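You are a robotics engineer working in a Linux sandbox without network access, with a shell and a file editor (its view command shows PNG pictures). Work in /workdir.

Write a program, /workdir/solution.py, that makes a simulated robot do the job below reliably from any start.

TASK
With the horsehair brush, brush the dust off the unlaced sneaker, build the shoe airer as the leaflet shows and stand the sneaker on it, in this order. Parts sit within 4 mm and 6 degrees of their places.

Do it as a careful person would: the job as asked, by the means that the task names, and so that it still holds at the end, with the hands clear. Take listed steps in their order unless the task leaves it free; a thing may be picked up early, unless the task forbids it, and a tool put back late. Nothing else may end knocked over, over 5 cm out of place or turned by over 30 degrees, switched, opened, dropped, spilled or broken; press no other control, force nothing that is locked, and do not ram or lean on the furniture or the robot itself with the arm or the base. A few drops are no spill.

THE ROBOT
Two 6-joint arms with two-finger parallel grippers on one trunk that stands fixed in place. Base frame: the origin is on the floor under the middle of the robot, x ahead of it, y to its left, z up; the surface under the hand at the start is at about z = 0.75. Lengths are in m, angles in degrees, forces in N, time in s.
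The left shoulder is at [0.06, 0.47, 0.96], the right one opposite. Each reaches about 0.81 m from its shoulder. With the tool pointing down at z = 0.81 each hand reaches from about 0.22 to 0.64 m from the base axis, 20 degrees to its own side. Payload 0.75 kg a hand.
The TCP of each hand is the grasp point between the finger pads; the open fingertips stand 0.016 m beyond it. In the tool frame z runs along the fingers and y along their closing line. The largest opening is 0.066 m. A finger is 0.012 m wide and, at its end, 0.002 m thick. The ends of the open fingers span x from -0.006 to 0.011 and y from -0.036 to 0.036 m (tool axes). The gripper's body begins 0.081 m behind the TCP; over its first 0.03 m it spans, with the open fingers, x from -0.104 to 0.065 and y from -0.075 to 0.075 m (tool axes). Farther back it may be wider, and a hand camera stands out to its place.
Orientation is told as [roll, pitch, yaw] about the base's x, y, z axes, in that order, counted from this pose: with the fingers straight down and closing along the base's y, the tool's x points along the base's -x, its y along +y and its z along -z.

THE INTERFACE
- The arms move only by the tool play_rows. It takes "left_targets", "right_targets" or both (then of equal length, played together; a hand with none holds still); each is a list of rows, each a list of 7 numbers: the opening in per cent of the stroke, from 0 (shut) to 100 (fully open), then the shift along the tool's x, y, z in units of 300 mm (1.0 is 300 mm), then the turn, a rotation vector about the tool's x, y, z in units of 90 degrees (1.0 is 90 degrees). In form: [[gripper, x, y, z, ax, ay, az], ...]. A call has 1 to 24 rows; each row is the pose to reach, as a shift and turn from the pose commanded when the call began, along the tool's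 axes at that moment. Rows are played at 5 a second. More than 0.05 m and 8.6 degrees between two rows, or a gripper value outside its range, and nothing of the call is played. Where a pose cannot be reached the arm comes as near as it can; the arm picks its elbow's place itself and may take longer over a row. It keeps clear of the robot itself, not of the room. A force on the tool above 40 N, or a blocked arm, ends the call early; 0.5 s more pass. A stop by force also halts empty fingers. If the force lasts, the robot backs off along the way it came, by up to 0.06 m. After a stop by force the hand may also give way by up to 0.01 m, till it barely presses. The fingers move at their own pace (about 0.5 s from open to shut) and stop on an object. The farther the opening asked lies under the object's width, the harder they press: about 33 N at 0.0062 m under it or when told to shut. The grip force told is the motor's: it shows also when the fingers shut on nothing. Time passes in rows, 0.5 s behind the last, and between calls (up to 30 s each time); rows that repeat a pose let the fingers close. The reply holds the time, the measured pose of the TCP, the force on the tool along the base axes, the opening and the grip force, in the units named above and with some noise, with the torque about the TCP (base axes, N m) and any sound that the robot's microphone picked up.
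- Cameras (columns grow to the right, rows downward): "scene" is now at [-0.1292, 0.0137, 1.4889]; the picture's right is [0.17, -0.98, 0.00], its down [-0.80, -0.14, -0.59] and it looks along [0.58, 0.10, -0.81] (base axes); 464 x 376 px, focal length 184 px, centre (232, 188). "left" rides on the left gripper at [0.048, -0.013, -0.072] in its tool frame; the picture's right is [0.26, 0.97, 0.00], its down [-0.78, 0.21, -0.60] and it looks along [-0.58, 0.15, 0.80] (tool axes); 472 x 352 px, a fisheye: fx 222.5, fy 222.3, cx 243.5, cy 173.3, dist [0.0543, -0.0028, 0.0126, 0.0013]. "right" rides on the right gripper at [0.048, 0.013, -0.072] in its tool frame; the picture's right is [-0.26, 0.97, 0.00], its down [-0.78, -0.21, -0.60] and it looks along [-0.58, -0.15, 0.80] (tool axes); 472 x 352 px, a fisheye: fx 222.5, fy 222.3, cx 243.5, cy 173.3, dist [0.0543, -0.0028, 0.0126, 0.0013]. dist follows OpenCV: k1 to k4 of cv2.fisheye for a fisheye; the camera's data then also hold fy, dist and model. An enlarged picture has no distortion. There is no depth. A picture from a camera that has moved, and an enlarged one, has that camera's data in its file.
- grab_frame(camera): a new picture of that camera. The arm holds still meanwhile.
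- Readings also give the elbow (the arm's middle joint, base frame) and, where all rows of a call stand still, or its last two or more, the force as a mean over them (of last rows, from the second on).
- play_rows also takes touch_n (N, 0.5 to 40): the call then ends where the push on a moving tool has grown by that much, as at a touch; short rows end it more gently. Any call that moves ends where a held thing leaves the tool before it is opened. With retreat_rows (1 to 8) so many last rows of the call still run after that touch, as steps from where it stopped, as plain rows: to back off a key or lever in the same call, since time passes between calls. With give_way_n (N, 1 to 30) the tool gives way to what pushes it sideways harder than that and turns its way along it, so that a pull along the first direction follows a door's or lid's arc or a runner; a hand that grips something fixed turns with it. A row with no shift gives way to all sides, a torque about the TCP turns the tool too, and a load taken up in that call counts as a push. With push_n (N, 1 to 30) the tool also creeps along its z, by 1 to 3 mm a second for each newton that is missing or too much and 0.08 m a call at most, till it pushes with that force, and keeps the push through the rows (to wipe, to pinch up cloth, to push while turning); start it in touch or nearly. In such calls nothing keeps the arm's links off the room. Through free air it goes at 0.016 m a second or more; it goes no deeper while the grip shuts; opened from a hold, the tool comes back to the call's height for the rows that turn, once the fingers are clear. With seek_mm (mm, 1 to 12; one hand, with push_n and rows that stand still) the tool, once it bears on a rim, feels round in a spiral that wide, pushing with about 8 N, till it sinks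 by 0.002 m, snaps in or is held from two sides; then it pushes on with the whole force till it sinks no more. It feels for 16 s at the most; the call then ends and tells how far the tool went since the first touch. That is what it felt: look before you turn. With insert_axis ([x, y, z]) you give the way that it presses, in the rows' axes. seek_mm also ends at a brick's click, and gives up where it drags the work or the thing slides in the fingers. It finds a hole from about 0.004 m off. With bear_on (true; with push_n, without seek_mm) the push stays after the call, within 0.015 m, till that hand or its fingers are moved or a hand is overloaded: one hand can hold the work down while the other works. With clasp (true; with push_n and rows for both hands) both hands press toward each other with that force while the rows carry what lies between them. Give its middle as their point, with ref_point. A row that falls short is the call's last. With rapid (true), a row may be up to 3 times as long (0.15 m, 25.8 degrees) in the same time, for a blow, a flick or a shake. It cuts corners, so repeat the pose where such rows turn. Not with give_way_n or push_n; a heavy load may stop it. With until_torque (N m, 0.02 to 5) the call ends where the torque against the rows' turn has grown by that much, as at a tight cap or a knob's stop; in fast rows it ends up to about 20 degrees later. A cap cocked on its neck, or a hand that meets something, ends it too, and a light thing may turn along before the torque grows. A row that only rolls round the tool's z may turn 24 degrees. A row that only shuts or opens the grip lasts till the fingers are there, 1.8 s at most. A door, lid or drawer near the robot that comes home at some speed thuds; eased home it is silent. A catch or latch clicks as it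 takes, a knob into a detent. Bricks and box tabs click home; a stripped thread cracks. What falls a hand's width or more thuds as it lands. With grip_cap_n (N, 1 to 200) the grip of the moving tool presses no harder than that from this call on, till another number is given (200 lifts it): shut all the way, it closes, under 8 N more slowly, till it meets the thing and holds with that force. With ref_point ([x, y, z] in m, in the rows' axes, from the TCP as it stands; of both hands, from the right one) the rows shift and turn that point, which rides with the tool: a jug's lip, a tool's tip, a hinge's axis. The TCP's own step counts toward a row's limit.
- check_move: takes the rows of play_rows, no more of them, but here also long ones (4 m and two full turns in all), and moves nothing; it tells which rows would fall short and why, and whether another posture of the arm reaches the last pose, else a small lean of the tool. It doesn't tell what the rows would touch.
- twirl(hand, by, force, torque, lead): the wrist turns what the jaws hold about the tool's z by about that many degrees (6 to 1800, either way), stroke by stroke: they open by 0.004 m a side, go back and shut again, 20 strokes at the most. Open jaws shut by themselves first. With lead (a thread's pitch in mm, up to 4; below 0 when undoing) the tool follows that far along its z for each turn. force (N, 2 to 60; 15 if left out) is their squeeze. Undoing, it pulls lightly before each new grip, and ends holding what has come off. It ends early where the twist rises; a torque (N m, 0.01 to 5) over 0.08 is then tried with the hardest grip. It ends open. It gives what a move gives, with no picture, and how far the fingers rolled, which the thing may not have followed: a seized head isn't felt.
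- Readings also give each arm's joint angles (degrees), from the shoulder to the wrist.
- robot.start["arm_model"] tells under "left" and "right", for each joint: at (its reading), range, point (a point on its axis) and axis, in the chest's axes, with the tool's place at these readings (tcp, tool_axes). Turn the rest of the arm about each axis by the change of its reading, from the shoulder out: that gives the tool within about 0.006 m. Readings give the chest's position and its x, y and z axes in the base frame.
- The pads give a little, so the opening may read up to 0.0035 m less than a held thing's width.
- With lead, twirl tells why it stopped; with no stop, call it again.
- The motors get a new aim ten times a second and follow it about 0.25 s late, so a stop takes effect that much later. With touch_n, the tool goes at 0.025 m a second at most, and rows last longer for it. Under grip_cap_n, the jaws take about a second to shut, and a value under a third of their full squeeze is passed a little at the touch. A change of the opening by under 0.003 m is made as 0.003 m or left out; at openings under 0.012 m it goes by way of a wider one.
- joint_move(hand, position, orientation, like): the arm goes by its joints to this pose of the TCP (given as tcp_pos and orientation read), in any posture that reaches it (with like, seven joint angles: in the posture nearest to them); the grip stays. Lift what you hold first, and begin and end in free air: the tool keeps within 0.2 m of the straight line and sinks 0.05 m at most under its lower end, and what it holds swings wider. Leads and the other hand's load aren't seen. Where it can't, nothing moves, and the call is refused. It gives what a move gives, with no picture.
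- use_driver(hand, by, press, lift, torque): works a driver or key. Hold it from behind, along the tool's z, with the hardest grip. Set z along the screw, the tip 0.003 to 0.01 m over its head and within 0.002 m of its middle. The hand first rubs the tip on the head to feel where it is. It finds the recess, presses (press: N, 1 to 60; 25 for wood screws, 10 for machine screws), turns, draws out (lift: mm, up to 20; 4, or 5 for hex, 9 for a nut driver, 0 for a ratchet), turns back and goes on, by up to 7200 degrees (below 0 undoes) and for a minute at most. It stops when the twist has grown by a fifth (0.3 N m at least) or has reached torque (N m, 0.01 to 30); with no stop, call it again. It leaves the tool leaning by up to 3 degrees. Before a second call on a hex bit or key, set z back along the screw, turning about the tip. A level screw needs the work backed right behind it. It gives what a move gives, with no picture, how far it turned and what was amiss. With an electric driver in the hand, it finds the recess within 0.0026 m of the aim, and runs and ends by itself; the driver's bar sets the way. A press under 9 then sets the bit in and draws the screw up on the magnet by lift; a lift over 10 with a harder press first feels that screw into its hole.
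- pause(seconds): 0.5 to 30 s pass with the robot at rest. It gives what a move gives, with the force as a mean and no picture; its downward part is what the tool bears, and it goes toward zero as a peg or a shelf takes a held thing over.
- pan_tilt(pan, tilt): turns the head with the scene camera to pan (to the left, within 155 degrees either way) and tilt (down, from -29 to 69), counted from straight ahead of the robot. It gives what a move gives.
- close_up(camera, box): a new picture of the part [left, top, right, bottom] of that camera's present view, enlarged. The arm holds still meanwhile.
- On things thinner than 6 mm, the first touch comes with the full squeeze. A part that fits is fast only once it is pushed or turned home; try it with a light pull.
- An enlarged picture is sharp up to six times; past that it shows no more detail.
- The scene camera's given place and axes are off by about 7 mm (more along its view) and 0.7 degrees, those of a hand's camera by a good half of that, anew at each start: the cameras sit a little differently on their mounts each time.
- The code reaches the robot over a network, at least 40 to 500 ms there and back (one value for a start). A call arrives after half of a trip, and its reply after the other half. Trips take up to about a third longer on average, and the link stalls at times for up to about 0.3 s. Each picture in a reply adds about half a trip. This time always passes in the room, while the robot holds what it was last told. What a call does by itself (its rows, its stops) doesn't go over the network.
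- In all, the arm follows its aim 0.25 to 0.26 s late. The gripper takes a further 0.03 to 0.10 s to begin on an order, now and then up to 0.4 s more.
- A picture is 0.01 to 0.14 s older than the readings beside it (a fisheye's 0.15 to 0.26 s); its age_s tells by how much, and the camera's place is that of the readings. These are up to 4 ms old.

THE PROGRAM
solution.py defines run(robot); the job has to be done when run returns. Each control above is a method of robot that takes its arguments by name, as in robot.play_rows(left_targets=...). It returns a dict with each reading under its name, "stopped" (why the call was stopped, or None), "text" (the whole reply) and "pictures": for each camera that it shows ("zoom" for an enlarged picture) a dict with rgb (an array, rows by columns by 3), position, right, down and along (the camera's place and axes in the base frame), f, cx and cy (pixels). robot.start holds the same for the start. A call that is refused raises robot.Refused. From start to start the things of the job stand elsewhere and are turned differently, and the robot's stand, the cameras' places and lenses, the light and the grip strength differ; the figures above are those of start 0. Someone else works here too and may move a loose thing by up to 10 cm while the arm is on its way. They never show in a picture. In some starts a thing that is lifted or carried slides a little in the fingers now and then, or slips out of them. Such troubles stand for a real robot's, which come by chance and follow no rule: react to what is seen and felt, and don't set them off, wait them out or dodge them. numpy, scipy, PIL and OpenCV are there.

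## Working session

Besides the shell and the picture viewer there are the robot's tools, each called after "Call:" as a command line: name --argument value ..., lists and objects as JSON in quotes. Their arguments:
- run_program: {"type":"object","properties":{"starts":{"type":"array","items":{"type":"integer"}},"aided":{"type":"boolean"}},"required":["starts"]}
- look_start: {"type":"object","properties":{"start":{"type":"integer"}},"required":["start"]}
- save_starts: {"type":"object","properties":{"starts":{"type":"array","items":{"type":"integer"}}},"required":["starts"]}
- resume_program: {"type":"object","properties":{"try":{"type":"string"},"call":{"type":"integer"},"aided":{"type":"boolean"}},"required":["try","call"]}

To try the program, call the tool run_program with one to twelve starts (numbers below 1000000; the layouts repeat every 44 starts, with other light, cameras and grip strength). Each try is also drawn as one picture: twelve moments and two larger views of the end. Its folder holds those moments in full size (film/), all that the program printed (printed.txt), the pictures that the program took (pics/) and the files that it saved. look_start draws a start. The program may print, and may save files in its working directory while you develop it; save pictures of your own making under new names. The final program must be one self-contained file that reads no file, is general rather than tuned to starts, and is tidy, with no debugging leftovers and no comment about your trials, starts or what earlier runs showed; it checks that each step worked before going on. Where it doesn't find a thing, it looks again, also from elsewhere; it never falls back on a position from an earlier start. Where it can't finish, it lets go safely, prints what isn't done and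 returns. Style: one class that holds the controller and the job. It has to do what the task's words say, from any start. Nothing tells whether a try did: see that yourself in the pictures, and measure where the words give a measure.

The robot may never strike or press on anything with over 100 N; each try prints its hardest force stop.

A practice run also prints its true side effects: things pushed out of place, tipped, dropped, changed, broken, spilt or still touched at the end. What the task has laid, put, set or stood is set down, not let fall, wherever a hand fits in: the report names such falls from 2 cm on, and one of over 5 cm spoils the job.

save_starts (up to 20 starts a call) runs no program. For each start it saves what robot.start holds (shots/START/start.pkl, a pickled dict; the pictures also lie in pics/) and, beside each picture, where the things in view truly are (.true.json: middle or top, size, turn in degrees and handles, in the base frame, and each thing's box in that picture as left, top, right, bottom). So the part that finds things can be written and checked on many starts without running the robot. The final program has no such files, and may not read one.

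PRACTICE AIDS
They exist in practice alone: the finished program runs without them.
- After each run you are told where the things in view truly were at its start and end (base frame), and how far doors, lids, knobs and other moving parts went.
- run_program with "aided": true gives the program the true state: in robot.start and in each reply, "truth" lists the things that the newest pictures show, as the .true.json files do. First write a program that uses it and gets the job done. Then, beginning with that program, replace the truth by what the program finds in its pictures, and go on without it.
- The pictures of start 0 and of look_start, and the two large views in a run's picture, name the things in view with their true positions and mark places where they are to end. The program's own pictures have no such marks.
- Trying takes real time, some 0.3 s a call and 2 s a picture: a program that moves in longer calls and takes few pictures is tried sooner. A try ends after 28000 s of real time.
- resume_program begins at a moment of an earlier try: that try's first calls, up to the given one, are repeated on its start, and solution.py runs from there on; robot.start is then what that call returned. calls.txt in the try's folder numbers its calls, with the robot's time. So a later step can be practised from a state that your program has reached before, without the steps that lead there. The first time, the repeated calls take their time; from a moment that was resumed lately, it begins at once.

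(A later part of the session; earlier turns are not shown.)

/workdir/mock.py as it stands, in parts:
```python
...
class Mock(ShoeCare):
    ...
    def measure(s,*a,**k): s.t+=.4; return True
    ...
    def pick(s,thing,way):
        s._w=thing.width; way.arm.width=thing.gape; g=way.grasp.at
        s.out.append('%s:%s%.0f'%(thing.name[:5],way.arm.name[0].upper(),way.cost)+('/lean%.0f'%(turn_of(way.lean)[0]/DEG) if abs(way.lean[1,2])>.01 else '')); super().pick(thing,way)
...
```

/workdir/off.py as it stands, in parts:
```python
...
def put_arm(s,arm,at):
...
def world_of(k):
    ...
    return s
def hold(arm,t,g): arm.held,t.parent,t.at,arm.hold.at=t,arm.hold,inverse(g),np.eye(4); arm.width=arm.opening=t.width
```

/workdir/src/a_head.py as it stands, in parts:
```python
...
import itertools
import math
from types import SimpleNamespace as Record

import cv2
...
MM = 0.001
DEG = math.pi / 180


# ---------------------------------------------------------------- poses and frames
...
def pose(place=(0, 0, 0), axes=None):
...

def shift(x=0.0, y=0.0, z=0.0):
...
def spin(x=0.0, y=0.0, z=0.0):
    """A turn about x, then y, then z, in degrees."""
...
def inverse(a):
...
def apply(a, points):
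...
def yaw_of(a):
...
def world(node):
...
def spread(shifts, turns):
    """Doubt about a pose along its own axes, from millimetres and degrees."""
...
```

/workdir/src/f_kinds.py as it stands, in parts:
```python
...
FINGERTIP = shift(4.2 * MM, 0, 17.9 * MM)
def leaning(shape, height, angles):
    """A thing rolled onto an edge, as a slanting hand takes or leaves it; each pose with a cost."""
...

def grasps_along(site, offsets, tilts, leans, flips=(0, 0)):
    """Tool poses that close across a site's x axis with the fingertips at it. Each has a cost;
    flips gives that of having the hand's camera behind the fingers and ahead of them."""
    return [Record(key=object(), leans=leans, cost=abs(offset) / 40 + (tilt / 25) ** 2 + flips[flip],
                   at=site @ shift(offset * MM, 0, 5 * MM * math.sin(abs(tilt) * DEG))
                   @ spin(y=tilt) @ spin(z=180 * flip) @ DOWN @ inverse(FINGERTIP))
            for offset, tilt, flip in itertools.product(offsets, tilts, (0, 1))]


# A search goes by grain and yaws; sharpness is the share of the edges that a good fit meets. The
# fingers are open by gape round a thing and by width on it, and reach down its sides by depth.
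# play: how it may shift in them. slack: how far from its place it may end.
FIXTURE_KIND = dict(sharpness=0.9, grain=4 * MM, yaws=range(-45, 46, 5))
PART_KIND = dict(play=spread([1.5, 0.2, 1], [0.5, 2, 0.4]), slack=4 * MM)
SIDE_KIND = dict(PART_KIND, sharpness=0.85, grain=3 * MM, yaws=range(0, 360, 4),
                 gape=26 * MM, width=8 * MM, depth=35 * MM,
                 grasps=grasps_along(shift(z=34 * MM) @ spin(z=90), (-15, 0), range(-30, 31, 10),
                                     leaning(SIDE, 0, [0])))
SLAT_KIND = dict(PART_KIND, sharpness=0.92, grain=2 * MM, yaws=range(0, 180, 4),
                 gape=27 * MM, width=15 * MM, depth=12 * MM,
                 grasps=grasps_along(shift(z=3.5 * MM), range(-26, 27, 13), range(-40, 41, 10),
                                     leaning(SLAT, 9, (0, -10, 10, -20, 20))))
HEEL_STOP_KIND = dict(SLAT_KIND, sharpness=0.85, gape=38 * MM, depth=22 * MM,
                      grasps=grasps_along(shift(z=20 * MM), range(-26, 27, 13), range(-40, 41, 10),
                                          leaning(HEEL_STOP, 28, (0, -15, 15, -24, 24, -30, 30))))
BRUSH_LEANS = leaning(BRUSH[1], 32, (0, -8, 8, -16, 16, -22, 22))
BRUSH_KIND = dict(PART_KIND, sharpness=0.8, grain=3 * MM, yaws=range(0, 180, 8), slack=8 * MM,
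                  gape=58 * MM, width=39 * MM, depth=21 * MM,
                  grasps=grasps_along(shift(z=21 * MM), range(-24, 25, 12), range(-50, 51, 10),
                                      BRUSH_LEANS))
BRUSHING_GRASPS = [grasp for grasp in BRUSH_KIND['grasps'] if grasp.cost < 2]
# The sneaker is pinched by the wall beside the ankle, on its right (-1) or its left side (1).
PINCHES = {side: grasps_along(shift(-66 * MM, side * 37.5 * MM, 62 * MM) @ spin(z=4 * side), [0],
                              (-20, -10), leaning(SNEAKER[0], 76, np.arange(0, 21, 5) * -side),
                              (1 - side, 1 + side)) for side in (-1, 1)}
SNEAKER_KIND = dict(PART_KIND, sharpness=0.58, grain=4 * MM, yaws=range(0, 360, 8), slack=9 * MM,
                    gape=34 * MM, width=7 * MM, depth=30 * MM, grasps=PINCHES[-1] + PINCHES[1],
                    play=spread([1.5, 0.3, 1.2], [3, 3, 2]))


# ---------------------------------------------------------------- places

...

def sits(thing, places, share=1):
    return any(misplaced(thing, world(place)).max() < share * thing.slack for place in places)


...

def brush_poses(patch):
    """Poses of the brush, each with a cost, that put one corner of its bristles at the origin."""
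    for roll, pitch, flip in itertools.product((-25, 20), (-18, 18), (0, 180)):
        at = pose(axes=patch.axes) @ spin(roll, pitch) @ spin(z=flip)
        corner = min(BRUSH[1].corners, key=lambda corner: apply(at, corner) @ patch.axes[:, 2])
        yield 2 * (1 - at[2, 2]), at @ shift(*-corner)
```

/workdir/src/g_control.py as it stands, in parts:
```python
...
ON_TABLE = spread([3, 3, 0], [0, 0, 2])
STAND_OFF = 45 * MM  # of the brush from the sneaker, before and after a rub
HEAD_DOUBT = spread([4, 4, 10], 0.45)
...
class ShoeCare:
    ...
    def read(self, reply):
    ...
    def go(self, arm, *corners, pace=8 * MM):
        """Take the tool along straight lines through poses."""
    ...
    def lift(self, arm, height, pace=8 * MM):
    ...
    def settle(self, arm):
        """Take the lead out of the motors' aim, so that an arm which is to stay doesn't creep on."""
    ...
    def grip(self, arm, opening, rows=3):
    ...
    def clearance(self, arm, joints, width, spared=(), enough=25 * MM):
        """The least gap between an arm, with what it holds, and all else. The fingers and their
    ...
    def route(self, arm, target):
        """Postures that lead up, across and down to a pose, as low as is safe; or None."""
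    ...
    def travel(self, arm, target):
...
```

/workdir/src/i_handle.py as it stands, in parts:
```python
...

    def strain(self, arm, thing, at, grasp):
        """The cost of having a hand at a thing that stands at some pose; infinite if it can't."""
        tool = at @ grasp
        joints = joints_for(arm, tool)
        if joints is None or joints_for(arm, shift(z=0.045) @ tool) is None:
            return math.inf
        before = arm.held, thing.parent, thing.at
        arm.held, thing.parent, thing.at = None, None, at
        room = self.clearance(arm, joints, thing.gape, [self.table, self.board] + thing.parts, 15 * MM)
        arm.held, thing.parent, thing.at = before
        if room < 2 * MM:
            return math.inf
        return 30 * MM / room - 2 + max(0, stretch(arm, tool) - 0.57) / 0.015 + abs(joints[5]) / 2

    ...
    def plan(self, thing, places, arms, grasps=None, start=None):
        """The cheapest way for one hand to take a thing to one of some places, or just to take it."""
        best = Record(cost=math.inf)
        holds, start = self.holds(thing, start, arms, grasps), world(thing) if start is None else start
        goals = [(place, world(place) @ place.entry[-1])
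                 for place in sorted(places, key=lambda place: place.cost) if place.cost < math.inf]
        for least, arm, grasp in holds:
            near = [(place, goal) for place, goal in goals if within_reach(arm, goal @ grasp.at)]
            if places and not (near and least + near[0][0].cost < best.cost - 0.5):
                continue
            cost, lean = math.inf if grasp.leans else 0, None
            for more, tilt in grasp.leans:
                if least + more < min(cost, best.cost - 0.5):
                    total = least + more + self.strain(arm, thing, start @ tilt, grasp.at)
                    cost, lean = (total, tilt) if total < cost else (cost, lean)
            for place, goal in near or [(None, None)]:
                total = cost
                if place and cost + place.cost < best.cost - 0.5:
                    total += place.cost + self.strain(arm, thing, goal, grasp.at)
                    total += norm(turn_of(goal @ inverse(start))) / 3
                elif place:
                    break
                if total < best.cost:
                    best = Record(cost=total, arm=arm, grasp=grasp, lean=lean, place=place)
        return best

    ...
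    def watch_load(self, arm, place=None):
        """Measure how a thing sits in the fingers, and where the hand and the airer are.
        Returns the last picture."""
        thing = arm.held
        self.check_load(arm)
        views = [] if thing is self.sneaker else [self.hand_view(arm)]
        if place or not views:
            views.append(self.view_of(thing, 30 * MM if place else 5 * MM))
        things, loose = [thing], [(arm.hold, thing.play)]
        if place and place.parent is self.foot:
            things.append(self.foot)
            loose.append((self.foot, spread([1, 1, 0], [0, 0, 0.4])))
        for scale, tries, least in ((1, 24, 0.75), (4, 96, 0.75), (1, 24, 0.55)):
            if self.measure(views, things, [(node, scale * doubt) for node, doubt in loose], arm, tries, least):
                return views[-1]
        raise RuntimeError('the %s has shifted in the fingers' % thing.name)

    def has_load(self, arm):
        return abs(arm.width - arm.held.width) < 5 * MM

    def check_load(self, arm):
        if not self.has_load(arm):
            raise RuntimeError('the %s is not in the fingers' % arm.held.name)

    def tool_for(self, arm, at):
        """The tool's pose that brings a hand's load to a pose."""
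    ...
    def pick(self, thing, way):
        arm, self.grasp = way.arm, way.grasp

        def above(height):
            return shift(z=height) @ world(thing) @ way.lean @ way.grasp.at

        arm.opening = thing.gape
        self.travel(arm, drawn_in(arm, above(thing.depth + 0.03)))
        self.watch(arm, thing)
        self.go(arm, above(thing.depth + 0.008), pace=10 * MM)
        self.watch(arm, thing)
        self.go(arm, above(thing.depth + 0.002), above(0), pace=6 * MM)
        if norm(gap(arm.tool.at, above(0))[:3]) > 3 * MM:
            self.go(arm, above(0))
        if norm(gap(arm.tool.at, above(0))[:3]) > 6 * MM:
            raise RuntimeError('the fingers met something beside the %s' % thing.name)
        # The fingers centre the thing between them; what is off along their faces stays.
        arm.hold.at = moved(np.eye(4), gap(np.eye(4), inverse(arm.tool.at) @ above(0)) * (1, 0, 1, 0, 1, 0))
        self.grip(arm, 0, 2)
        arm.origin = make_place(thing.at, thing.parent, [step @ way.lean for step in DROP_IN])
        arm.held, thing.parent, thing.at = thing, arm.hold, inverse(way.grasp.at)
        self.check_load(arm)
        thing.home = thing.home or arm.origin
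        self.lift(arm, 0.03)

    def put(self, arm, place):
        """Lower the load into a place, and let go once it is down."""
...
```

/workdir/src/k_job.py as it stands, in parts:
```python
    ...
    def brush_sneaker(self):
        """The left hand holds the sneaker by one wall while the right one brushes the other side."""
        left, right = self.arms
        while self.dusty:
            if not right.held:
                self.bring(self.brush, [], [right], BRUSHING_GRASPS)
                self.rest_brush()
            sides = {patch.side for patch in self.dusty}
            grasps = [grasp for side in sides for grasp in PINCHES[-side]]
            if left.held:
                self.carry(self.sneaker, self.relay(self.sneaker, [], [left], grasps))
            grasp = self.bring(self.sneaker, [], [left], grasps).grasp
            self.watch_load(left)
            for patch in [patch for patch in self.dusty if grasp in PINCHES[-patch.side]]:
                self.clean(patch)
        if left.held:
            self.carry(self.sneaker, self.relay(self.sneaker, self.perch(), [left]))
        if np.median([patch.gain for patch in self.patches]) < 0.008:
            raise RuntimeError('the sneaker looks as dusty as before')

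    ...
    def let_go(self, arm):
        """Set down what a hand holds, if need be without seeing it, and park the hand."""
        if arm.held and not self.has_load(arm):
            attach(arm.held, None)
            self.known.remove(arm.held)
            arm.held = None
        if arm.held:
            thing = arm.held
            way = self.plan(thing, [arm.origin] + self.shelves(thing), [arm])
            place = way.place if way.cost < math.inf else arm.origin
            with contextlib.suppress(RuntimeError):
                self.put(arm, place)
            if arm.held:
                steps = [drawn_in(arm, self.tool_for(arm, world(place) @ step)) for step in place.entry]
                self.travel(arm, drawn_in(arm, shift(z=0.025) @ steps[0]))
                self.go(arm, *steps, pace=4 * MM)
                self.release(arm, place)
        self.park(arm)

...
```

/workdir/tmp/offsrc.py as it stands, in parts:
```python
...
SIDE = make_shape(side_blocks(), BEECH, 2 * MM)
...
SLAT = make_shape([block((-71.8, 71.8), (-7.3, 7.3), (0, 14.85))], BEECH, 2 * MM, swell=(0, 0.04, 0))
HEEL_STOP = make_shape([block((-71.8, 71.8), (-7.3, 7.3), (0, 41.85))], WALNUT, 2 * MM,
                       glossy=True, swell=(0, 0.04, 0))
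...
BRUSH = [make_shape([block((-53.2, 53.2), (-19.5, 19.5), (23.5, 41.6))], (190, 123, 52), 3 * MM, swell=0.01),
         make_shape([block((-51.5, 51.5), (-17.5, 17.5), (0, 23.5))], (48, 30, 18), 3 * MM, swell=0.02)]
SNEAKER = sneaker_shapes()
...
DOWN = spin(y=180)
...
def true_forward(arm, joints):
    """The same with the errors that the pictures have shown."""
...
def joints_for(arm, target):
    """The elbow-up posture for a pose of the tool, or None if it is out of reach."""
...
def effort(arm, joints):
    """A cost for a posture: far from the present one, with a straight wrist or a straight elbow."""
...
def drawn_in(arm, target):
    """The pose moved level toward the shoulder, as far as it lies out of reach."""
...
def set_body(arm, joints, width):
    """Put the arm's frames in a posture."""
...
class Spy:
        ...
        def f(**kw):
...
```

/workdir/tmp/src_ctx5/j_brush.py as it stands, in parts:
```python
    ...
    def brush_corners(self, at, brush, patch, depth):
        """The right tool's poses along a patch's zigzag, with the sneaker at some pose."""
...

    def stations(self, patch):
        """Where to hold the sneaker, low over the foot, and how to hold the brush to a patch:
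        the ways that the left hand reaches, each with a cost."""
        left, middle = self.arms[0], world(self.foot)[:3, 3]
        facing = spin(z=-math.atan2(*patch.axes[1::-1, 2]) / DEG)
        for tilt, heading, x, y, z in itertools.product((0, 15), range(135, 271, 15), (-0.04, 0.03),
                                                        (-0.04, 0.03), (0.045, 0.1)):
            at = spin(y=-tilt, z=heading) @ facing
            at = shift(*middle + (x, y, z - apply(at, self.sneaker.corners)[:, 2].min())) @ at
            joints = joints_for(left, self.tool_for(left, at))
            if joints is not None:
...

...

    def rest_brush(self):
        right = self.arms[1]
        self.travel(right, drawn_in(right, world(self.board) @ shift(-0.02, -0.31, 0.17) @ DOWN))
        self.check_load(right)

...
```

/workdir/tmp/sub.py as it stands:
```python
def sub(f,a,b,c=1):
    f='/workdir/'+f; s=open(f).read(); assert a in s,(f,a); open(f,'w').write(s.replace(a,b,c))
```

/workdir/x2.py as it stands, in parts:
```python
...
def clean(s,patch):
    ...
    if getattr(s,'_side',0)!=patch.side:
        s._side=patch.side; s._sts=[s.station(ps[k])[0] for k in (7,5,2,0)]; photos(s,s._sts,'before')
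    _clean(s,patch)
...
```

```bash
cd /workdir && python3 - <<'E'
import sys; sys.path.insert(0,'tmp')
from sub import sub
s=open('src/f_kinds.py').read()
a=s.index('def grasps_along'); b=s.index('# ---------------------------------------------------------------- places')
s=s[:a]+'''def grasps_along(site, offsets, tilts, leans, flips=(0, 0)):
    """Tool poses that close across a site's x axis with the fingertips at it. Each has a cost;
    flips gives that of having the hand's camera behind the fingers and ahead of them."""
    return [Record(key=object(), leans=leans, cost=abs(offset) / 40 + (tilt / 25) ** 2 + flips[flip],
                   at=site @ shift(offset * MM, 0, 5 * MM * math.sin(abs(tilt) * DEG))
                   @ spin(y=tilt) @ spin(z=180 * flip) @ DOWN @ inverse(FINGERTIP))
            for offset, tilt, flip in itertools.product(offsets, tilts, (0, 1))]


def pinches(side, x, tilts, cost=0):
    """Grasps of the wall beside the sneaker's ankle, on its right (-1) or its left side (1)."""
    wall = shift(x * MM, side * 38 * MM, 60 * MM) @ spin(x=8.5 * side, z=8.5 * side)
    return grasps_along(wall, [0], tilts, leaning(SNEAKER[0], 76, np.arange(0, 29, 7) * -side),
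                        (cost + 1 - side, cost + 1 + side))


# A search goes by grain and yaws; sharpness is the share of the edges that a good fit meets. The
# fingers are open by gape round a thing, within widths on it, and reach down its sides by depth.
# play: how it may shift in them. slack: how far from its place it may end.
FIXTURE_KIND = dict(sharpness=0.9, grain=4 * MM, yaws=range(-45, 46, 5))
PART_KIND = dict(play=spread([1.5, 0.2, 1], [0.5, 2, 0.4]), slack=4 * MM)
SIDE_KIND = dict(PART_KIND, sharpness=0.85, grain=3 * MM, yaws=range(0, 360, 4),
                 gape=26 * MM, widths=(4 * MM, 13 * MM), depth=35 * MM,
                 grasps=grasps_along(shift(z=34 * MM) @ spin(z=90), (-15, 0), range(-30, 31, 10),
                                     leaning(SIDE, 0, [0])))
SLAT_KIND = dict(PART_KIND, sharpness=0.92, grain=2 * MM, yaws=range(0, 180, 4),
                 gape=27 * MM, widths=(11 * MM, 20 * MM), depth=12 * MM,
                 grasps=grasps_along(shift(z=3.5 * MM), range(-26, 27, 13), range(-40, 41, 10),
                                     leaning(SLAT, 9, (0, -10, 10, -20, 20))))
HEEL_STOP_KIND = dict(SLAT_KIND, sharpness=0.85, gape=38 * MM, depth=22 * MM,
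                      grasps=grasps_along(shift(z=20 * MM), range(-26, 27, 13), range(-40, 41, 10),
                                          leaning(HEEL_STOP, 28, (0, -15, 15, -24, 24, -30, 30))))
BRUSH_LEANS = leaning(BRUSH[1], 32, (0, -8, 8, -16, 16, -22, 22))
# For brushing it is held near one end: a push on that end has little leverage on the grip.
BRUSHING_GRASPS = grasps_along(shift(z=18 * MM), (-32, 32), range(-20, 21, 10), BRUSH_LEANS)
BRUSH_KIND = dict(PART_KIND, sharpness=0.75, grain=3 * MM, yaws=range(0, 180, 8), slack=8 * MM,
                  gape=58 * MM, widths=(34 * MM, 45 * MM), depth=24 * MM,
                  grasps=grasps_along(shift(z=18 * MM), range(-24, 25, 12), range(-50, 51, 10),
                                      BRUSH_LEANS))
PINCHES = {side: pinches(side, -66, (-20, -10)) for side in (-1, 1)}
SNEAKER_KIND = dict(PART_KIND, sharpness=0.58, grain=4 * MM, yaws=range(0, 360, 8), slack=9 * MM,
                    gape=36 * MM, widths=(4 * MM, 21 * MM), depth=32 * MM,
                    grasps=sum((PINCHES[side] + pinches(side, -82, (0, 10, 20), 3) for side in (-1, 1)), []),
                    play=spread([1.5, 0.3, 1.2], [3, 3, 2]))


'''+s[b:]
a=s.index('def brush_poses')
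s=s[:a]+'''def brush_poses(patch, end):
    """Poses of the brush, each with a cost, that put a corner at one end of its bristles at the
    origin and keep the rest clear of a patch."""
    for roll, yaw in itertools.product((-23, 23), (0, 180)):
        at = pose(axes=patch.axes) @ spin(roll, 19 * end, yaw)
        corner = min(BRUSH[1].corners, key=lambda corner: apply(at, corner) @ patch.axes[:, 2])
        yield 2 * (1 - at[2, 2]), at @ shift(*-corner)


'''
open('src/f_kinds.py','w').write(s)

sub('src/i_handle.py','''    def strain(self, arm, thing, at, grasp):
        """The cost of having a hand at a thing that stands at some pose; infinite if it can't."""
        tool = at @ grasp
        joints = joints_for(arm, tool)
        if joints is None or joints_for(arm, shift(z=0.045) @ tool) is None:
            return math.inf
        before = arm.held, thing.parent, thing.at
        arm.held, thing.parent, thing.at = None, None, at
        room = self.clearance(arm, joints, thing.gape, [self.table, self.board] + thing.parts, 15 * MM)
        arm.held, thing.parent, thing.at = before
''','''    def strain(self, arm, thing, tool, at=None):
        """The cost of having a hand open round a thing; infinite if it can't be there. If the
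        thing's pose is given, the hand has to keep clear of it, too."""
        joints = joints_for(arm, tool)
        if joints is None or joints_for(arm, shift(z=0.045) @ tool) is None:
            return math.inf
        before = arm.held, thing.parent, thing.at
        arm.held, thing.parent, thing.at = None, None, shift(z=-1) if at is None else at
        room = self.clearance(arm, joints, thing.gape, [self.table, self.board] + thing.parts, 15 * MM)
        arm.held, thing.parent, thing.at = before
''')
sub('src/i_handle.py','self.strain(arm, thing, start @ tilt, grasp.at)','self.strain(arm, thing, start @ tilt @ grasp.at, start @ tilt)')
sub('src/i_handle.py','self.strain(arm, thing, goal, grasp.at)','self.strain(arm, thing, goal @ grasp.at)')
sub('src/i_handle.py','''        for scale, tries, least in ((1, 24, 0.75), (4, 96, 0.75), (1, 24, 0.55)):
            if self.measure(views, things, [(node, scale * doubt) for node, doubt in loose], arm, tries, least):
                return views[-1]
        raise RuntimeError('the %s has shifted in the fingers' % thing.name)

    def has_load(self, arm):
        return abs(arm.width - arm.held.width) < 5 * MM

    def check_load(self, arm):
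        if not self.has_load(arm):
            raise RuntimeError('the %s is not in the fingers' % arm.held.name)
''','''        hold = arm.hold.at
        tests = [(0, 1, 0.75)] + [(swing, 4, 0.75) for swing in (0, 20, -20, 40, -40)] + [(0, 1, 0.55)]
        for swing, scale, least in tests:
            arm.hold.at = spin(y=swing) @ hold
            if self.measure(views, things, [(node, scale * doubt) for node, doubt in loose], arm,
                            24 * scale, least):
                return views[-1]
        raise RuntimeError('the %s has shifted in the fingers' % thing.name)

    def check_load(self, arm):
        if not fits_between(arm.held, arm.width):
            raise RuntimeError('the %s is not in the fingers' % arm.held.name)
''')
sub('src/f_kinds.py','''def sits(''','''def fits_between(thing, width):
    return thing.widths[0] < width < thing.widths[1]


def sits(''')
sub('src/i_handle.py','''        self.grip(arm, 0, 2)
        arm.origin''','''        self.grip(arm, 0, 2)
        if not fits_between(thing, arm.width):
            self.grip(arm, thing.gape)
            raise RuntimeError('the fingers did not close on the %s' % thing.name)
        arm.origin''')
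sub('src/i_handle.py','''        self.check_load(arm)
        thing.home = thing.home or arm.origin
        self.lift(arm, 0.03)
''','''        thing.home = thing.home or arm.origin
        self.lift(arm, 0.03)
        self.check_load(arm)
''')
sub('src/k_job.py','if arm.held and not self.has_load(arm):','if arm.held and arm.width < 2.5 * MM:')

s=open('src/j_brush.py').read()
a=s.index('    def stations'); b=s.index('    def rest_brush')
s=s[:a]+'''    def stand_off(self, at, brush, patch):
        """The right tool's pose before and after a rub."""
        return shift(*STAND_OFF * at[:3, :3] @ patch.axes[:, 2]) @ self.brush_corners(at, brush, patch, 0)[0]

    def stations(self, patch):
        """Where to hold the sneaker, low over the foot, and how to hold the brush to a patch:
        the ways that the left hand reaches, each with a cost."""
        (left, right), middle = self.arms, world(self.foot)[:3, 3]
        facing = spin(z=-math.atan2(*patch.axes[1::-1, 2]) / DEG)
        held_end = np.sign(self.tool_for(right, np.eye(4))[0, 3])
        for tilt, heading, x, y, z in itertools.product((0, 15), range(135, 271, 15), (-0.04, 0.03),
                                                        (-0.04, 0.03), (0.045, 0.1)):
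            at = spin(y=-tilt, z=heading) @ facing
            at = shift(*middle + (x, y, z - apply(at, self.sneaker.corners)[:, 2].min())) @ at
            joints = joints_for(left, self.tool_for(left, at))
            if joints is not None:
                cost = tilt / 30 + abs(heading - 200) / 60 + 15 * z + effort(left, joints)
                for more, brush in brush_poses(patch, held_end):
                    yield Record(cost=cost + more, at=at, joints=joints, brush=brush)

    def reaches(self, patch, way):
        """Whether the right hand reaches all of a patch; adds its postures and cost to the way."""
        right, corners = self.arms[1], self.brush_corners(way.at, way.brush, patch, 0)
        ends = [corners[k] for k in {*patch.points.argmin(0), *patch.points.argmax(0)}]
        way.postures = []
        for end in ends + [self.stand_off(way.at, way.brush, patch)]:
            way.postures.append(joints_for(right, end))
            if way.postures[-1] is None or np.ptp(way.postures, axis=0).max() > 0.8:
                return False
        way.cost += max(effort(right, posture) for posture in way.postures)
        return True

    def has_room(self, patch, way):
        """Whether both hands can get to their poses and have room there."""
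        left, right = self.arms
        if self.clearance(left, way.joints, left.width) < 15 * MM:
            return False
        set_body(left, way.joints, left.width)
        free = all(self.clearance(right, posture, right.width, self.sneaker.parts) > 12 * MM
                   for posture in way.postures) and self.route(right, self.stand_off(way.at, way.brush, patch))
        set_body(left, left.joints, left.width)
        return free and self.route(left, self.tool_for(left, way.at))

    def station(self, patch):
        """An easy way to have both hands at a patch."""
        ways = sorted(self.stations(patch), key=COST)
        for first in range(0, len(ways), 60):
            for way in sorted((way for way in ways[first:first + 60] if self.reaches(patch, way)), key=COST):
                if self.has_room(patch, way):
                    return way
        raise RuntimeError('the brush does not reach a part of the sneaker')

    def rub(self, patch, brush, depth):
        """Run the bristles over a patch and, a little deeper, back; then take the brush away."""
        right, at = self.arms[1], world(self.sneaker)
        there, back = (self.brush_corners(at, brush, patch, depth + more) for more in (0, 2 * MM))
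        clear = self.stand_off(at, brush, patch)
        self.travel(right, clear)
        self.check_load(right)
        self.go(right, *there, *back[::-1], clear, pace=25 * MM)
        self.rest_brush()

'''+s[b:]
open('src/j_brush.py','w').write(s)
sub('src/j_brush.py','''world(self.board) @ shift(-0.02, -0.31, 0.17) @ DOWN))
        self.check_load(right)''','''world(self.board) @ shift(-0.02, -0.31, 0.17) @ DOWN))
        self.watch_load(right)''')
sub('src/j_brush.py','''        left, right = self.arms
        self.watch_load(right)
        at, brush = self.station(patch)
        self.travel(left, self.tool_for(left, at))
        self.settle(left)
        hue = self.hue(patch)
        for depth in (8, 10, 12, 14):
            self.rub(patch, brush, depth * MM)''','''        left, way = self.arms[0], self.station(patch)
        self.travel(left, self.tool_for(left, way.at))
        self.settle(left)
        hue = self.hue(patch)
        for depth in (7, 9, 11, 13):
            self.rub(patch, way.brush, depth * MM)''')
sub('src/g_control.py','STAND_OFF = 45 * MM','STAND_OFF = 45 * MM')
sub('src/a_head.py','DEG = math.pi / 180\n','DEG = math.pi / 180\nCOST = operator.attrgetter(\'cost\')\n')
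sub('src/a_head.py','import math\n','import math\nimport operator\n')
sub('src/i_handle.py','sorted(places, key=lambda place: place.cost)','sorted(places, key=COST)')
sub('mock.py','s._w=thing.width','s._w=sum(thing.widths)/2 if thing is not s.sneaker else .008')
sub('off.py','arm.opening=t.width','arm.opening=t.widths[0]+.004')
sub('x2.py','s.station(ps[k])[0]','s.station(ps[k]).at')
E
cat > tmp/st.py <<'E'
# feasibility of stations: layouts x sides x brush grasps
from ld import *
import itertools
for k in map(int,sys.argv[1:]):
  for side in (-1,1):
    for gi,(off,tilt,flip) in enumerate(((32,0,0),(-32,0,0),(32,20,1),(-32,20,1))):
        s=world_of(k); L,R=s.arms; K=s.sneaker; t0=time.process_time()
        g=grasps_along(shift(z=18*MM),[off],[tilt],[])[flip]; hold(R,s.brush,g.at); put_arm(s,R,drawn_in(R,world(s.board)@shift(-.02,-.31,.17)@DOWN))
        pg=sorted(PINCHES[-side],key=COST)[gi%2]; hold(L,K,pg.at); put_arm(s,L,s.tool_for(L,world(s.board)@shift(.19,.18,.06)@spin(z=90*side)))
        out=[]
        for p in [p for p in s.patches if p.side==side]:
            try:
                w=s.station(p); L.joints=w.joints; set_body(L,L.joints,L.width); z=true_forward(R,w.postures[0])[0]
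                out.append('%.1f(y%.0f e%.0f x%.0f)'%(w.cost,yaw_of(w.at),math.asin(-z[2,2])/DEG,z[0,3]/MM))
            except RuntimeError: out.append('FAIL')
        print(k,side,(off,tilt,flip),' '.join(out),'%.0fs'%(time.process_time()-t0),flush=True)
E
(timeout 550 ./py tmp/st.py 4 > tmp/m0.txt 2>&1 &) ; sleep 1; timeout 550 ./py tmp/st.py 19 > tmp/m1.txt 2>&1; sleep 5; cat tmp/m0.txt tmp/m1.txt
```

```text
4 -1 (32, 0, 0) 4.9(y-2 e39 x187) 4.7(y-38 e44 x234) 5.2(y-39 e39 x291) 4.8(y-62 e42 x301) 4.6(y-70 e58 x331) 2.9(y-127 e87 x250) 3.6(y-105 e62 x259) 3.8(y-128 e68 x257) 14s
4 -1 (-32, 0, 0) 5.4(y-2 e39 x182) 5.6(y-37 e30 x224) 6.5(y-24 e25 x307) 5.4(y-17 e25 x363) 5.0(y-100 e46 x264) 3.4(y-112 e87 x263) 4.4(y-90 e62 x277) 4.1(y-128 e68 x259) 18s
4 -1 (32, 20, 1) 5.7(y-17 e34 x191) 5.7(y-22 e29 x227) 5.8(y-24 e21 x296) 6.8(y-62 e32 x297) 5.1(y-70 e43 x330) 4.5(y-112 e39 x267) 4.2(y-90 e51 x275) 4.1(y-128 e56 x257) 22s
4 -1 (-32, 20, 1) 5.1(y-2 e38 x185) 5.8(y-37 e28 x215) 5.6(y-54 e38 x278) 5.8(y-62 e40 x300) 3.9(y-100 e50 x263) 3.2(y-127 e68 x247) 3.9(y-120 e61 x246) 3.6(y-143 e66 x239) 20s
19 -1 (32, 0, 0) 5.1(y13 e39 x221) 4.5(y-38 e44 x264) 4.7(y-69 e39 x301) 4.3(y-77 e42 x309) 4.4(y-70 e58 x431) 3.0(y-112 e87 x295) 3.9(y-90 e62 x305) 3.8(y-128 e55 x267) 14s
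19 -1 (-32, 0, 0) 5.3(y-17 e39 x291) 5.4(y-37 e30 x324) 5.2(y-9 e23 x411) 5.1(y-17 e25 x393) 4.7(y-70 e67 x434) 3.5(y-97 e87 x386) 4.3(y-106 e48 x344) 4.4(y-113 e68 x314) 20s
19 -1 (32, 20, 1) 6.2(y-17 e34 x291) 5.8(y-22 e29 x327) 4.9(y-39 e21 x378) 4.9(y-47 e27 x417) 4.9(y-40 e36 x395) 4.5(y-82 e34 x408) 4.2(y-90 e51 x305) 4.3(y-113 e56 x311) 22s
19 -1 (-32, 20, 1) 5.1(y-2 e38 x215) 5.8(y8 e28 x353) 5.3(y6 e23 x380) 5.2(y-2 e25 x436) 4.4(y-100 e50 x293) 3.3(y-127 e68 x277) 4.0(y-105 e61 x288) 4.3(y-143 e51 x245) 20s
Traceback (most recent call last):
  File "/workdir/tmp/st.py", line 9, in <module>
    pg=sorted(PINCHES[-side],key=COST)[gi%2]; hold(L,K,pg.at); put_arm(s,L,s.tool_for(L,world(s.board)@shift(.19,.18,.06)@spin(z=90*side)))
                                                               ~~~~~~~^^^^^^^^^^^^^^^^^^^^^^^^^^^^^^^^^^^^^^^^^^^^^^^^^^^^^^^^^^^^^^^^^^^^^
  File "/workdir/off.py", line 8, in put_arm
    arm.joints=joints_for(arm,at); set_body(arm,arm.joints,arm.width)
                                   ~~~~~~~~^^^^^^^^^^^^^^^^^^^^^^^^^^
  File "/workdir/tmp/offsrc.py", line 690, in set_body
    arm.tool.at, jacobian, points = true_forward(arm, joints)
                                    ~~~~~~~~~~~~^^^^^^^^^^^^^
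  File "/workdir/tmp/offsrc.py", line 605, in true_forward
    tool, jacobian, points = forward(arm, joints + arm.errors[:6])
                                          ~~~~~~~^~~~~~~~~~~~~~~~
TypeError: unsupported operand type(s) for +: 'NoneType' and 'float'
```

```bash
cd /workdir && sed -i 's/put_arm(s,L,s.tool_for(L,world(s.board)@shift(.19,.18,.06)@spin(z=90\*side)))/put_arm(s,L,drawn_in(L,s.tool_for(L,world(s.board)@shift(.15,.2,.09)@spin(z=90*side))))/; s/for side in (-1,1):/for side in (1,):/' tmp/st.py; (timeout 550 ./py tmp/st.py 4 11 > tmp/m0.txt 2>&1 &) ; sleep 1; timeout 550 ./py tmp/st.py 19 3 > tmp/m1.txt 2>&1; sleep 15; cat tmp/m0.txt tmp/m1.txt
```

```text
4 1 (32, 0, 0) 6.9(y33 e-7 x133) 5.0(y98 e27 x213) 6.4(y146 e37 x313) 5.5(y133 e39 x167) 4.9(y156 e58 x245) 4.3(y-161 e53 x236) 4.3(y173 e65 x215) 3.7(y-174 e72 x202) 41s
4 1 (-32, 0, 0) FAIL FAIL 6.9(y101 e38 x201) 8.1(y163 e43 x172) 4.8(y171 e58 x263) 3.7(y-161 e53 x242) 4.8(y-172 e59 x240) 3.9(y172 e60 x107) 46s
4 1 (32, 20, 1) 7.4(y33 e-8 x200) 6.3(y113 e29 x238) 5.4(y146 e23 x302) 8.5(y133 e39 x163) 5.7(y156 e43 x245) 3.9(y-161 e33 x236) 5.0(y173 e53 x214) 4.2(y-174 e58 x201) 36s
4 1 (-32, 20, 1) 7.5(y48 e-5 x214) FAIL 6.9(y176 e37 x341) 6.8(y133 e41 x159) 4.6(y171 e64 x247) 4.3(y-131 e68 x282) 4.8(y-172 e64 x224) 3.8(y-159 e70 x207) 24s
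4 1 (32, 0, 0) 6.9(y33 e-7 x133) 5.0(y98 e27 x213) 6.4(y146 e37 x313) 5.5(y133 e39 x167) 4.9(y156 e58 x245) 4.3(y-161 e53 x236) 4.3(y173 e65 x215) 3.7(y-174 e72 x202) 34s
4 1 (-32, 0, 0) FAIL FAIL 6.9(y101 e38 x201) 8.1(y163 e43 x172) 4.8(y171 e58 x263) 3.7(y-161 e53 x242) 4.8(y-172 e59 x240) 3.9(y172 e60 x107) 47s
4 1 (32, 20, 1) 7.4(y33 e-8 x200) 6.3(y113 e29 x238) 5.4(y146 e23 x302) 8.5(y133 e39 x163) 5.7(y156 e43 x245) 3.9(y-161 e33 x236) 5.0(y173 e53 x214) 4.2(y-174 e58 x201) 42s
4 1 (-32, 20, 1) 7.5(y48 e-5 x214) FAIL 6.9(y176 e37 x341) 6.8(y133 e41 x159) 4.6(y171 e64 x247) 4.3(y-131 e68 x282) 4.8(y-172 e64 x224) 3.8(y-159 e70 x207) 31s
19 1 (32, 0, 0) 7.7(y33 e-7 x233) 7.0(y144 e44 x408) 6.1(y176 e38 x377) 5.4(y178 e43 x298) 5.8(y-174 e58 x302) 3.4(y-146 e87 x286) 4.5(y-172 e65 x260) 4.0(y-144 e72 x263) 18s
19 1 (-32, 0, 0) FAIL FAIL 10.4(y176 e-9 x387) 8.1(y178 e-3 x289) 5.9(y-174 e58 x310) 4.4(y-147 e60 x302) 5.4(y-157 e59 x292) 4.4(y-144 e61 x272) 12s
19 1 (32, 20, 1) 8.4(y48 e-9 x250) FAIL FAIL 7.4(y178 e28 x296) 5.6(y-174 e43 x304) 4.3(y-162 e41 x279) 5.0(y-172 e45 x263) 4.5(y-144 e44 x267) 33s
19 1 (-32, 20, 1) 9.2(y63 e-5 x270) FAIL 7.7(y176 e37 x371) 7.5(y178 e41 x292) 5.4(y-174 e64 x294) 3.8(y-146 e68 x281) 4.9(y-157 e64 x276) 4.1(y-144 e70 x257) 21s
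3 1 (32, 0, 0) 7.6(y33 e-7 x133) 6.8(y159 e44 x334) 6.0(y176 e38 x347) 6.4(y178 e43 x198) 5.8(y171 e58 x186) 4.4(y-132 e75 x286) 4.7(y-157 e65 x252) 3.9(y-144 e72 x233) 20s
3 1 (-32, 0, 0) FAIL FAIL 7.8(y176 e38 x339) FAIL 6.1(y-174 e58 x210) 4.3(y-147 e60 x272) 5.5(y-157 e65 x244) 4.5(y-144 e61 x242) 13s
3 1 (32, 20, 1) 8.3(y48 e-9 x150) 8.9(y144 e-3 x306) 8.3(y161 e31 x331) 7.7(y178 e39 x196) 5.6(y-174 e43 x274) 4.5(y-147 e41 x266) 5.4(y-157 e53 x250) 4.5(y-144 e44 x237) 21s
3 1 (-32, 20, 1) 8.5(y48 e-5 x144) FAIL 8.0(y176 e37 x271) 8.3(y178 e-2 x206) 5.6(y-174 e64 x194) 3.9(y-147 e74 x258) 5.0(y-157 e64 x246) 4.2(y-144 e70 x227) 13s
```

```bash
cd /workdir && python3 - <<'E'
import sys; sys.path.insert(0,'tmp')
from sub import sub
sub('src/j_brush.py','''itertools.product((0, 15), range(135, 271, 15), (-0.04, 0.03),
                                                        (-0.04, 0.03), (0.045, 0.1)):''','''itertools.product((0, 15, 30), range(150, 271, 15), (-0.04, 0.03),
                                                        (-0.04, 0.03, 0.1), (0.045, 0.1)):''')
sub('tmp/st.py',"'%.1f(y%.0f e%.0f x%.0f)'%(w.cost,yaw_of(w.at),","'%.1f(y%.0f t%.0f e%.0f x%.0f)'%(w.cost,yaw_of(w.at),math.acos(w.at[2,2])/DEG,")
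sub('tmp/st.py',"if p.side==side]:","if p.side==side][:4]:")
E
pkill -f tmp/st.py; (timeout 550 ./py tmp/st.py 4 11 > tmp/m0.txt 2>&1 &) ; sleep 1; timeout 550 ./py tmp/st.py 19 3 > tmp/m1.txt 2>&1; sleep 15; cat tmp/m0.txt tmp/m1.txt
```

```text
4 1 (32, 0, 0) 6.6(y35 t30 e7 x159) 5.1(y98 t0 e27 x283) 6.5(y176 t0 e23 x350) 5.7(y148 t30 e57 x247) 29s
4 1 (-32, 0, 0) FAIL FAIL 5.6(y101 t15 e38 x201) 6.4(y118 t15 e43 x162) 54s
4 1 (32, 20, 1) 7.0(y35 t30 e4 x156) 6.3(y113 t0 e29 x308) 5.5(y146 t0 e23 x302) 6.7(y103 t15 e39 x177) 49s
4 1 (-32, 20, 1) 7.2(y35 t30 e10 x153) FAIL 5.9(y116 t15 e37 x214) 6.0(y133 t15 e41 x169) 61s
19 1 (32, 0, 0) 7.2(y48 t15 e-7 x252) 5.0(y83 t0 e27 x288) 6.3(y176 t15 e38 x377) 5.4(y178 t15 e43 x298) 13s
19 1 (-32, 0, 0) FAIL FAIL 7.4(y176 t30 e50 x388) 6.9(y178 t30 e57 x290) 22s
19 1 (32, 20, 1) 7.4(y33 t15 e-8 x230) 7.2(y113 t0 e29 x338) 6.7(y161 t30 e41 x365) 6.2(y163 t30 e41 x288) 21s
19 1 (-32, 20, 1) 7.5(y48 t15 e-5 x244) FAIL 6.7(y176 t30 e52 x371) 6.2(y178 t30 e56 x292) 18s
3 1 (32, 0, 0) 7.0(y33 t15 e-7 x133) 4.9(y83 t0 e27 x188) 6.2(y131 t15 e37 x227) 5.7(y133 t15 e39 x167) 22s
3 1 (-32, 0, 0) FAIL FAIL 7.1(y146 t30 e50 x256) 6.8(y178 t30 e57 x260) 36s
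3 1 (32, 20, 1) 7.3(y33 t15 e-8 x130) 6.8(y113 t0 e29 x238) 6.8(y146 t30 e41 x251) 6.6(y163 t30 e48 x252) 37s
3 1 (-32, 20, 1) 7.4(y33 t15 e-5 x197) FAIL 6.9(y176 t30 e52 x341) 6.5(y178 t30 e56 x262) 30s
```

```bash
cd /workdir; ls; wc -l src/*.py; cat mk.sh; cat x2.py; cat mocks.sh
```

```text
__pycache__
dev.py
dims.py
ev
last
ld.py
mk.sh
mock.py
mocks.sh
mont.py
off.py
old
pho.py
pics
py
replay.py
runs
shots
solution.py
src
start0
tmp
unwrap.py
wrap.py
x1.py
x2.py
  122 src/a_head.py
   92 src/b_shapes.py
   90 src/c_parts.py
  241 src/d_fit.py
  183 src/e_arm.py
  136 src/f_kinds.py
  140 src/g_control.py
  171 src/h_see.py
  222 src/i_handle.py
   95 src/j_brush.py
  123 src/k_job.py
    4 src/z_run.py
 1619 total
#!/bin/bash
# mk.sh [exp]  -> solution.py ; with an experiment file the dev wrapper is appended
cd /workdir
if [ -n "$1" ]; then cat src/[a-y]_*.py wrap.py $1 > solution.py; else cat src/[a-z]_*.py > solution.py; fi
python3 -m py_compile solution.py && wc -l solution.py
MAX_TROUBLES=3; MAX_CLOCK=1900
PH=[]
def photos(s,sts,tag):
    L=s.arms[0]; K=s.sneaker
    for k,at in enumerate(sts):
        try:
            s.travel(L,s.tool_for(L,at)); s.settle(L); v=s.watch_load(L)
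            PH.append(dict(rgb=v.rgb.astype(np.uint8),f=v.f,centre=v.centre,at=inverse(world(K))@world(v.camera),tag=(tag,k,s._side)))
        except RuntimeError as e: log('no photo',e)
    pickle.dump(PH,open('ph.pkl','wb'))
_clean=Dev.clean
def clean(s,patch):
    ps=[p for p in s.patches if p.side==patch.side]
    if getattr(s,'_side',0)!=patch.side:
        s._side=patch.side; s._sts=[s.station(ps[k]).at for k in (7,5,2,0)]; photos(s,s._sts,'before')
    _clean(s,patch)
    if not any(p in s.dusty for p in ps): photos(s,s._sts[::-1],'after'); checkpoint(s,'side%d'%patch.side)
Dev.clean=clean
def experiment(s,T):
    for step in (s.prepare,s.brush_sneaker,s.return_brush,s.build_airer,s.stand_sneaker):
        t=s.insist(step)
        if t: print(t); return
    print('done',s.clock())
#!/bin/bash
# mocks.sh steps layouts... (two processes)
cd /workdir; st=$1; shift; a=(); b=(); i=0
for k in "$@"; do if ((i++%2)); then b+=($k); else a+=($k); fi; done
timeout 560 ./py mock.py $st ${a[@]} > tmp/m0.txt 2>&1 &
sleep 1; timeout 560 ./py mock.py $st ${b[@]} > tmp/m1.txt 2>&1; wait; cat tmp/m0.txt tmp/m1.txt | sort -n | cut -c1-${W:-520}
```

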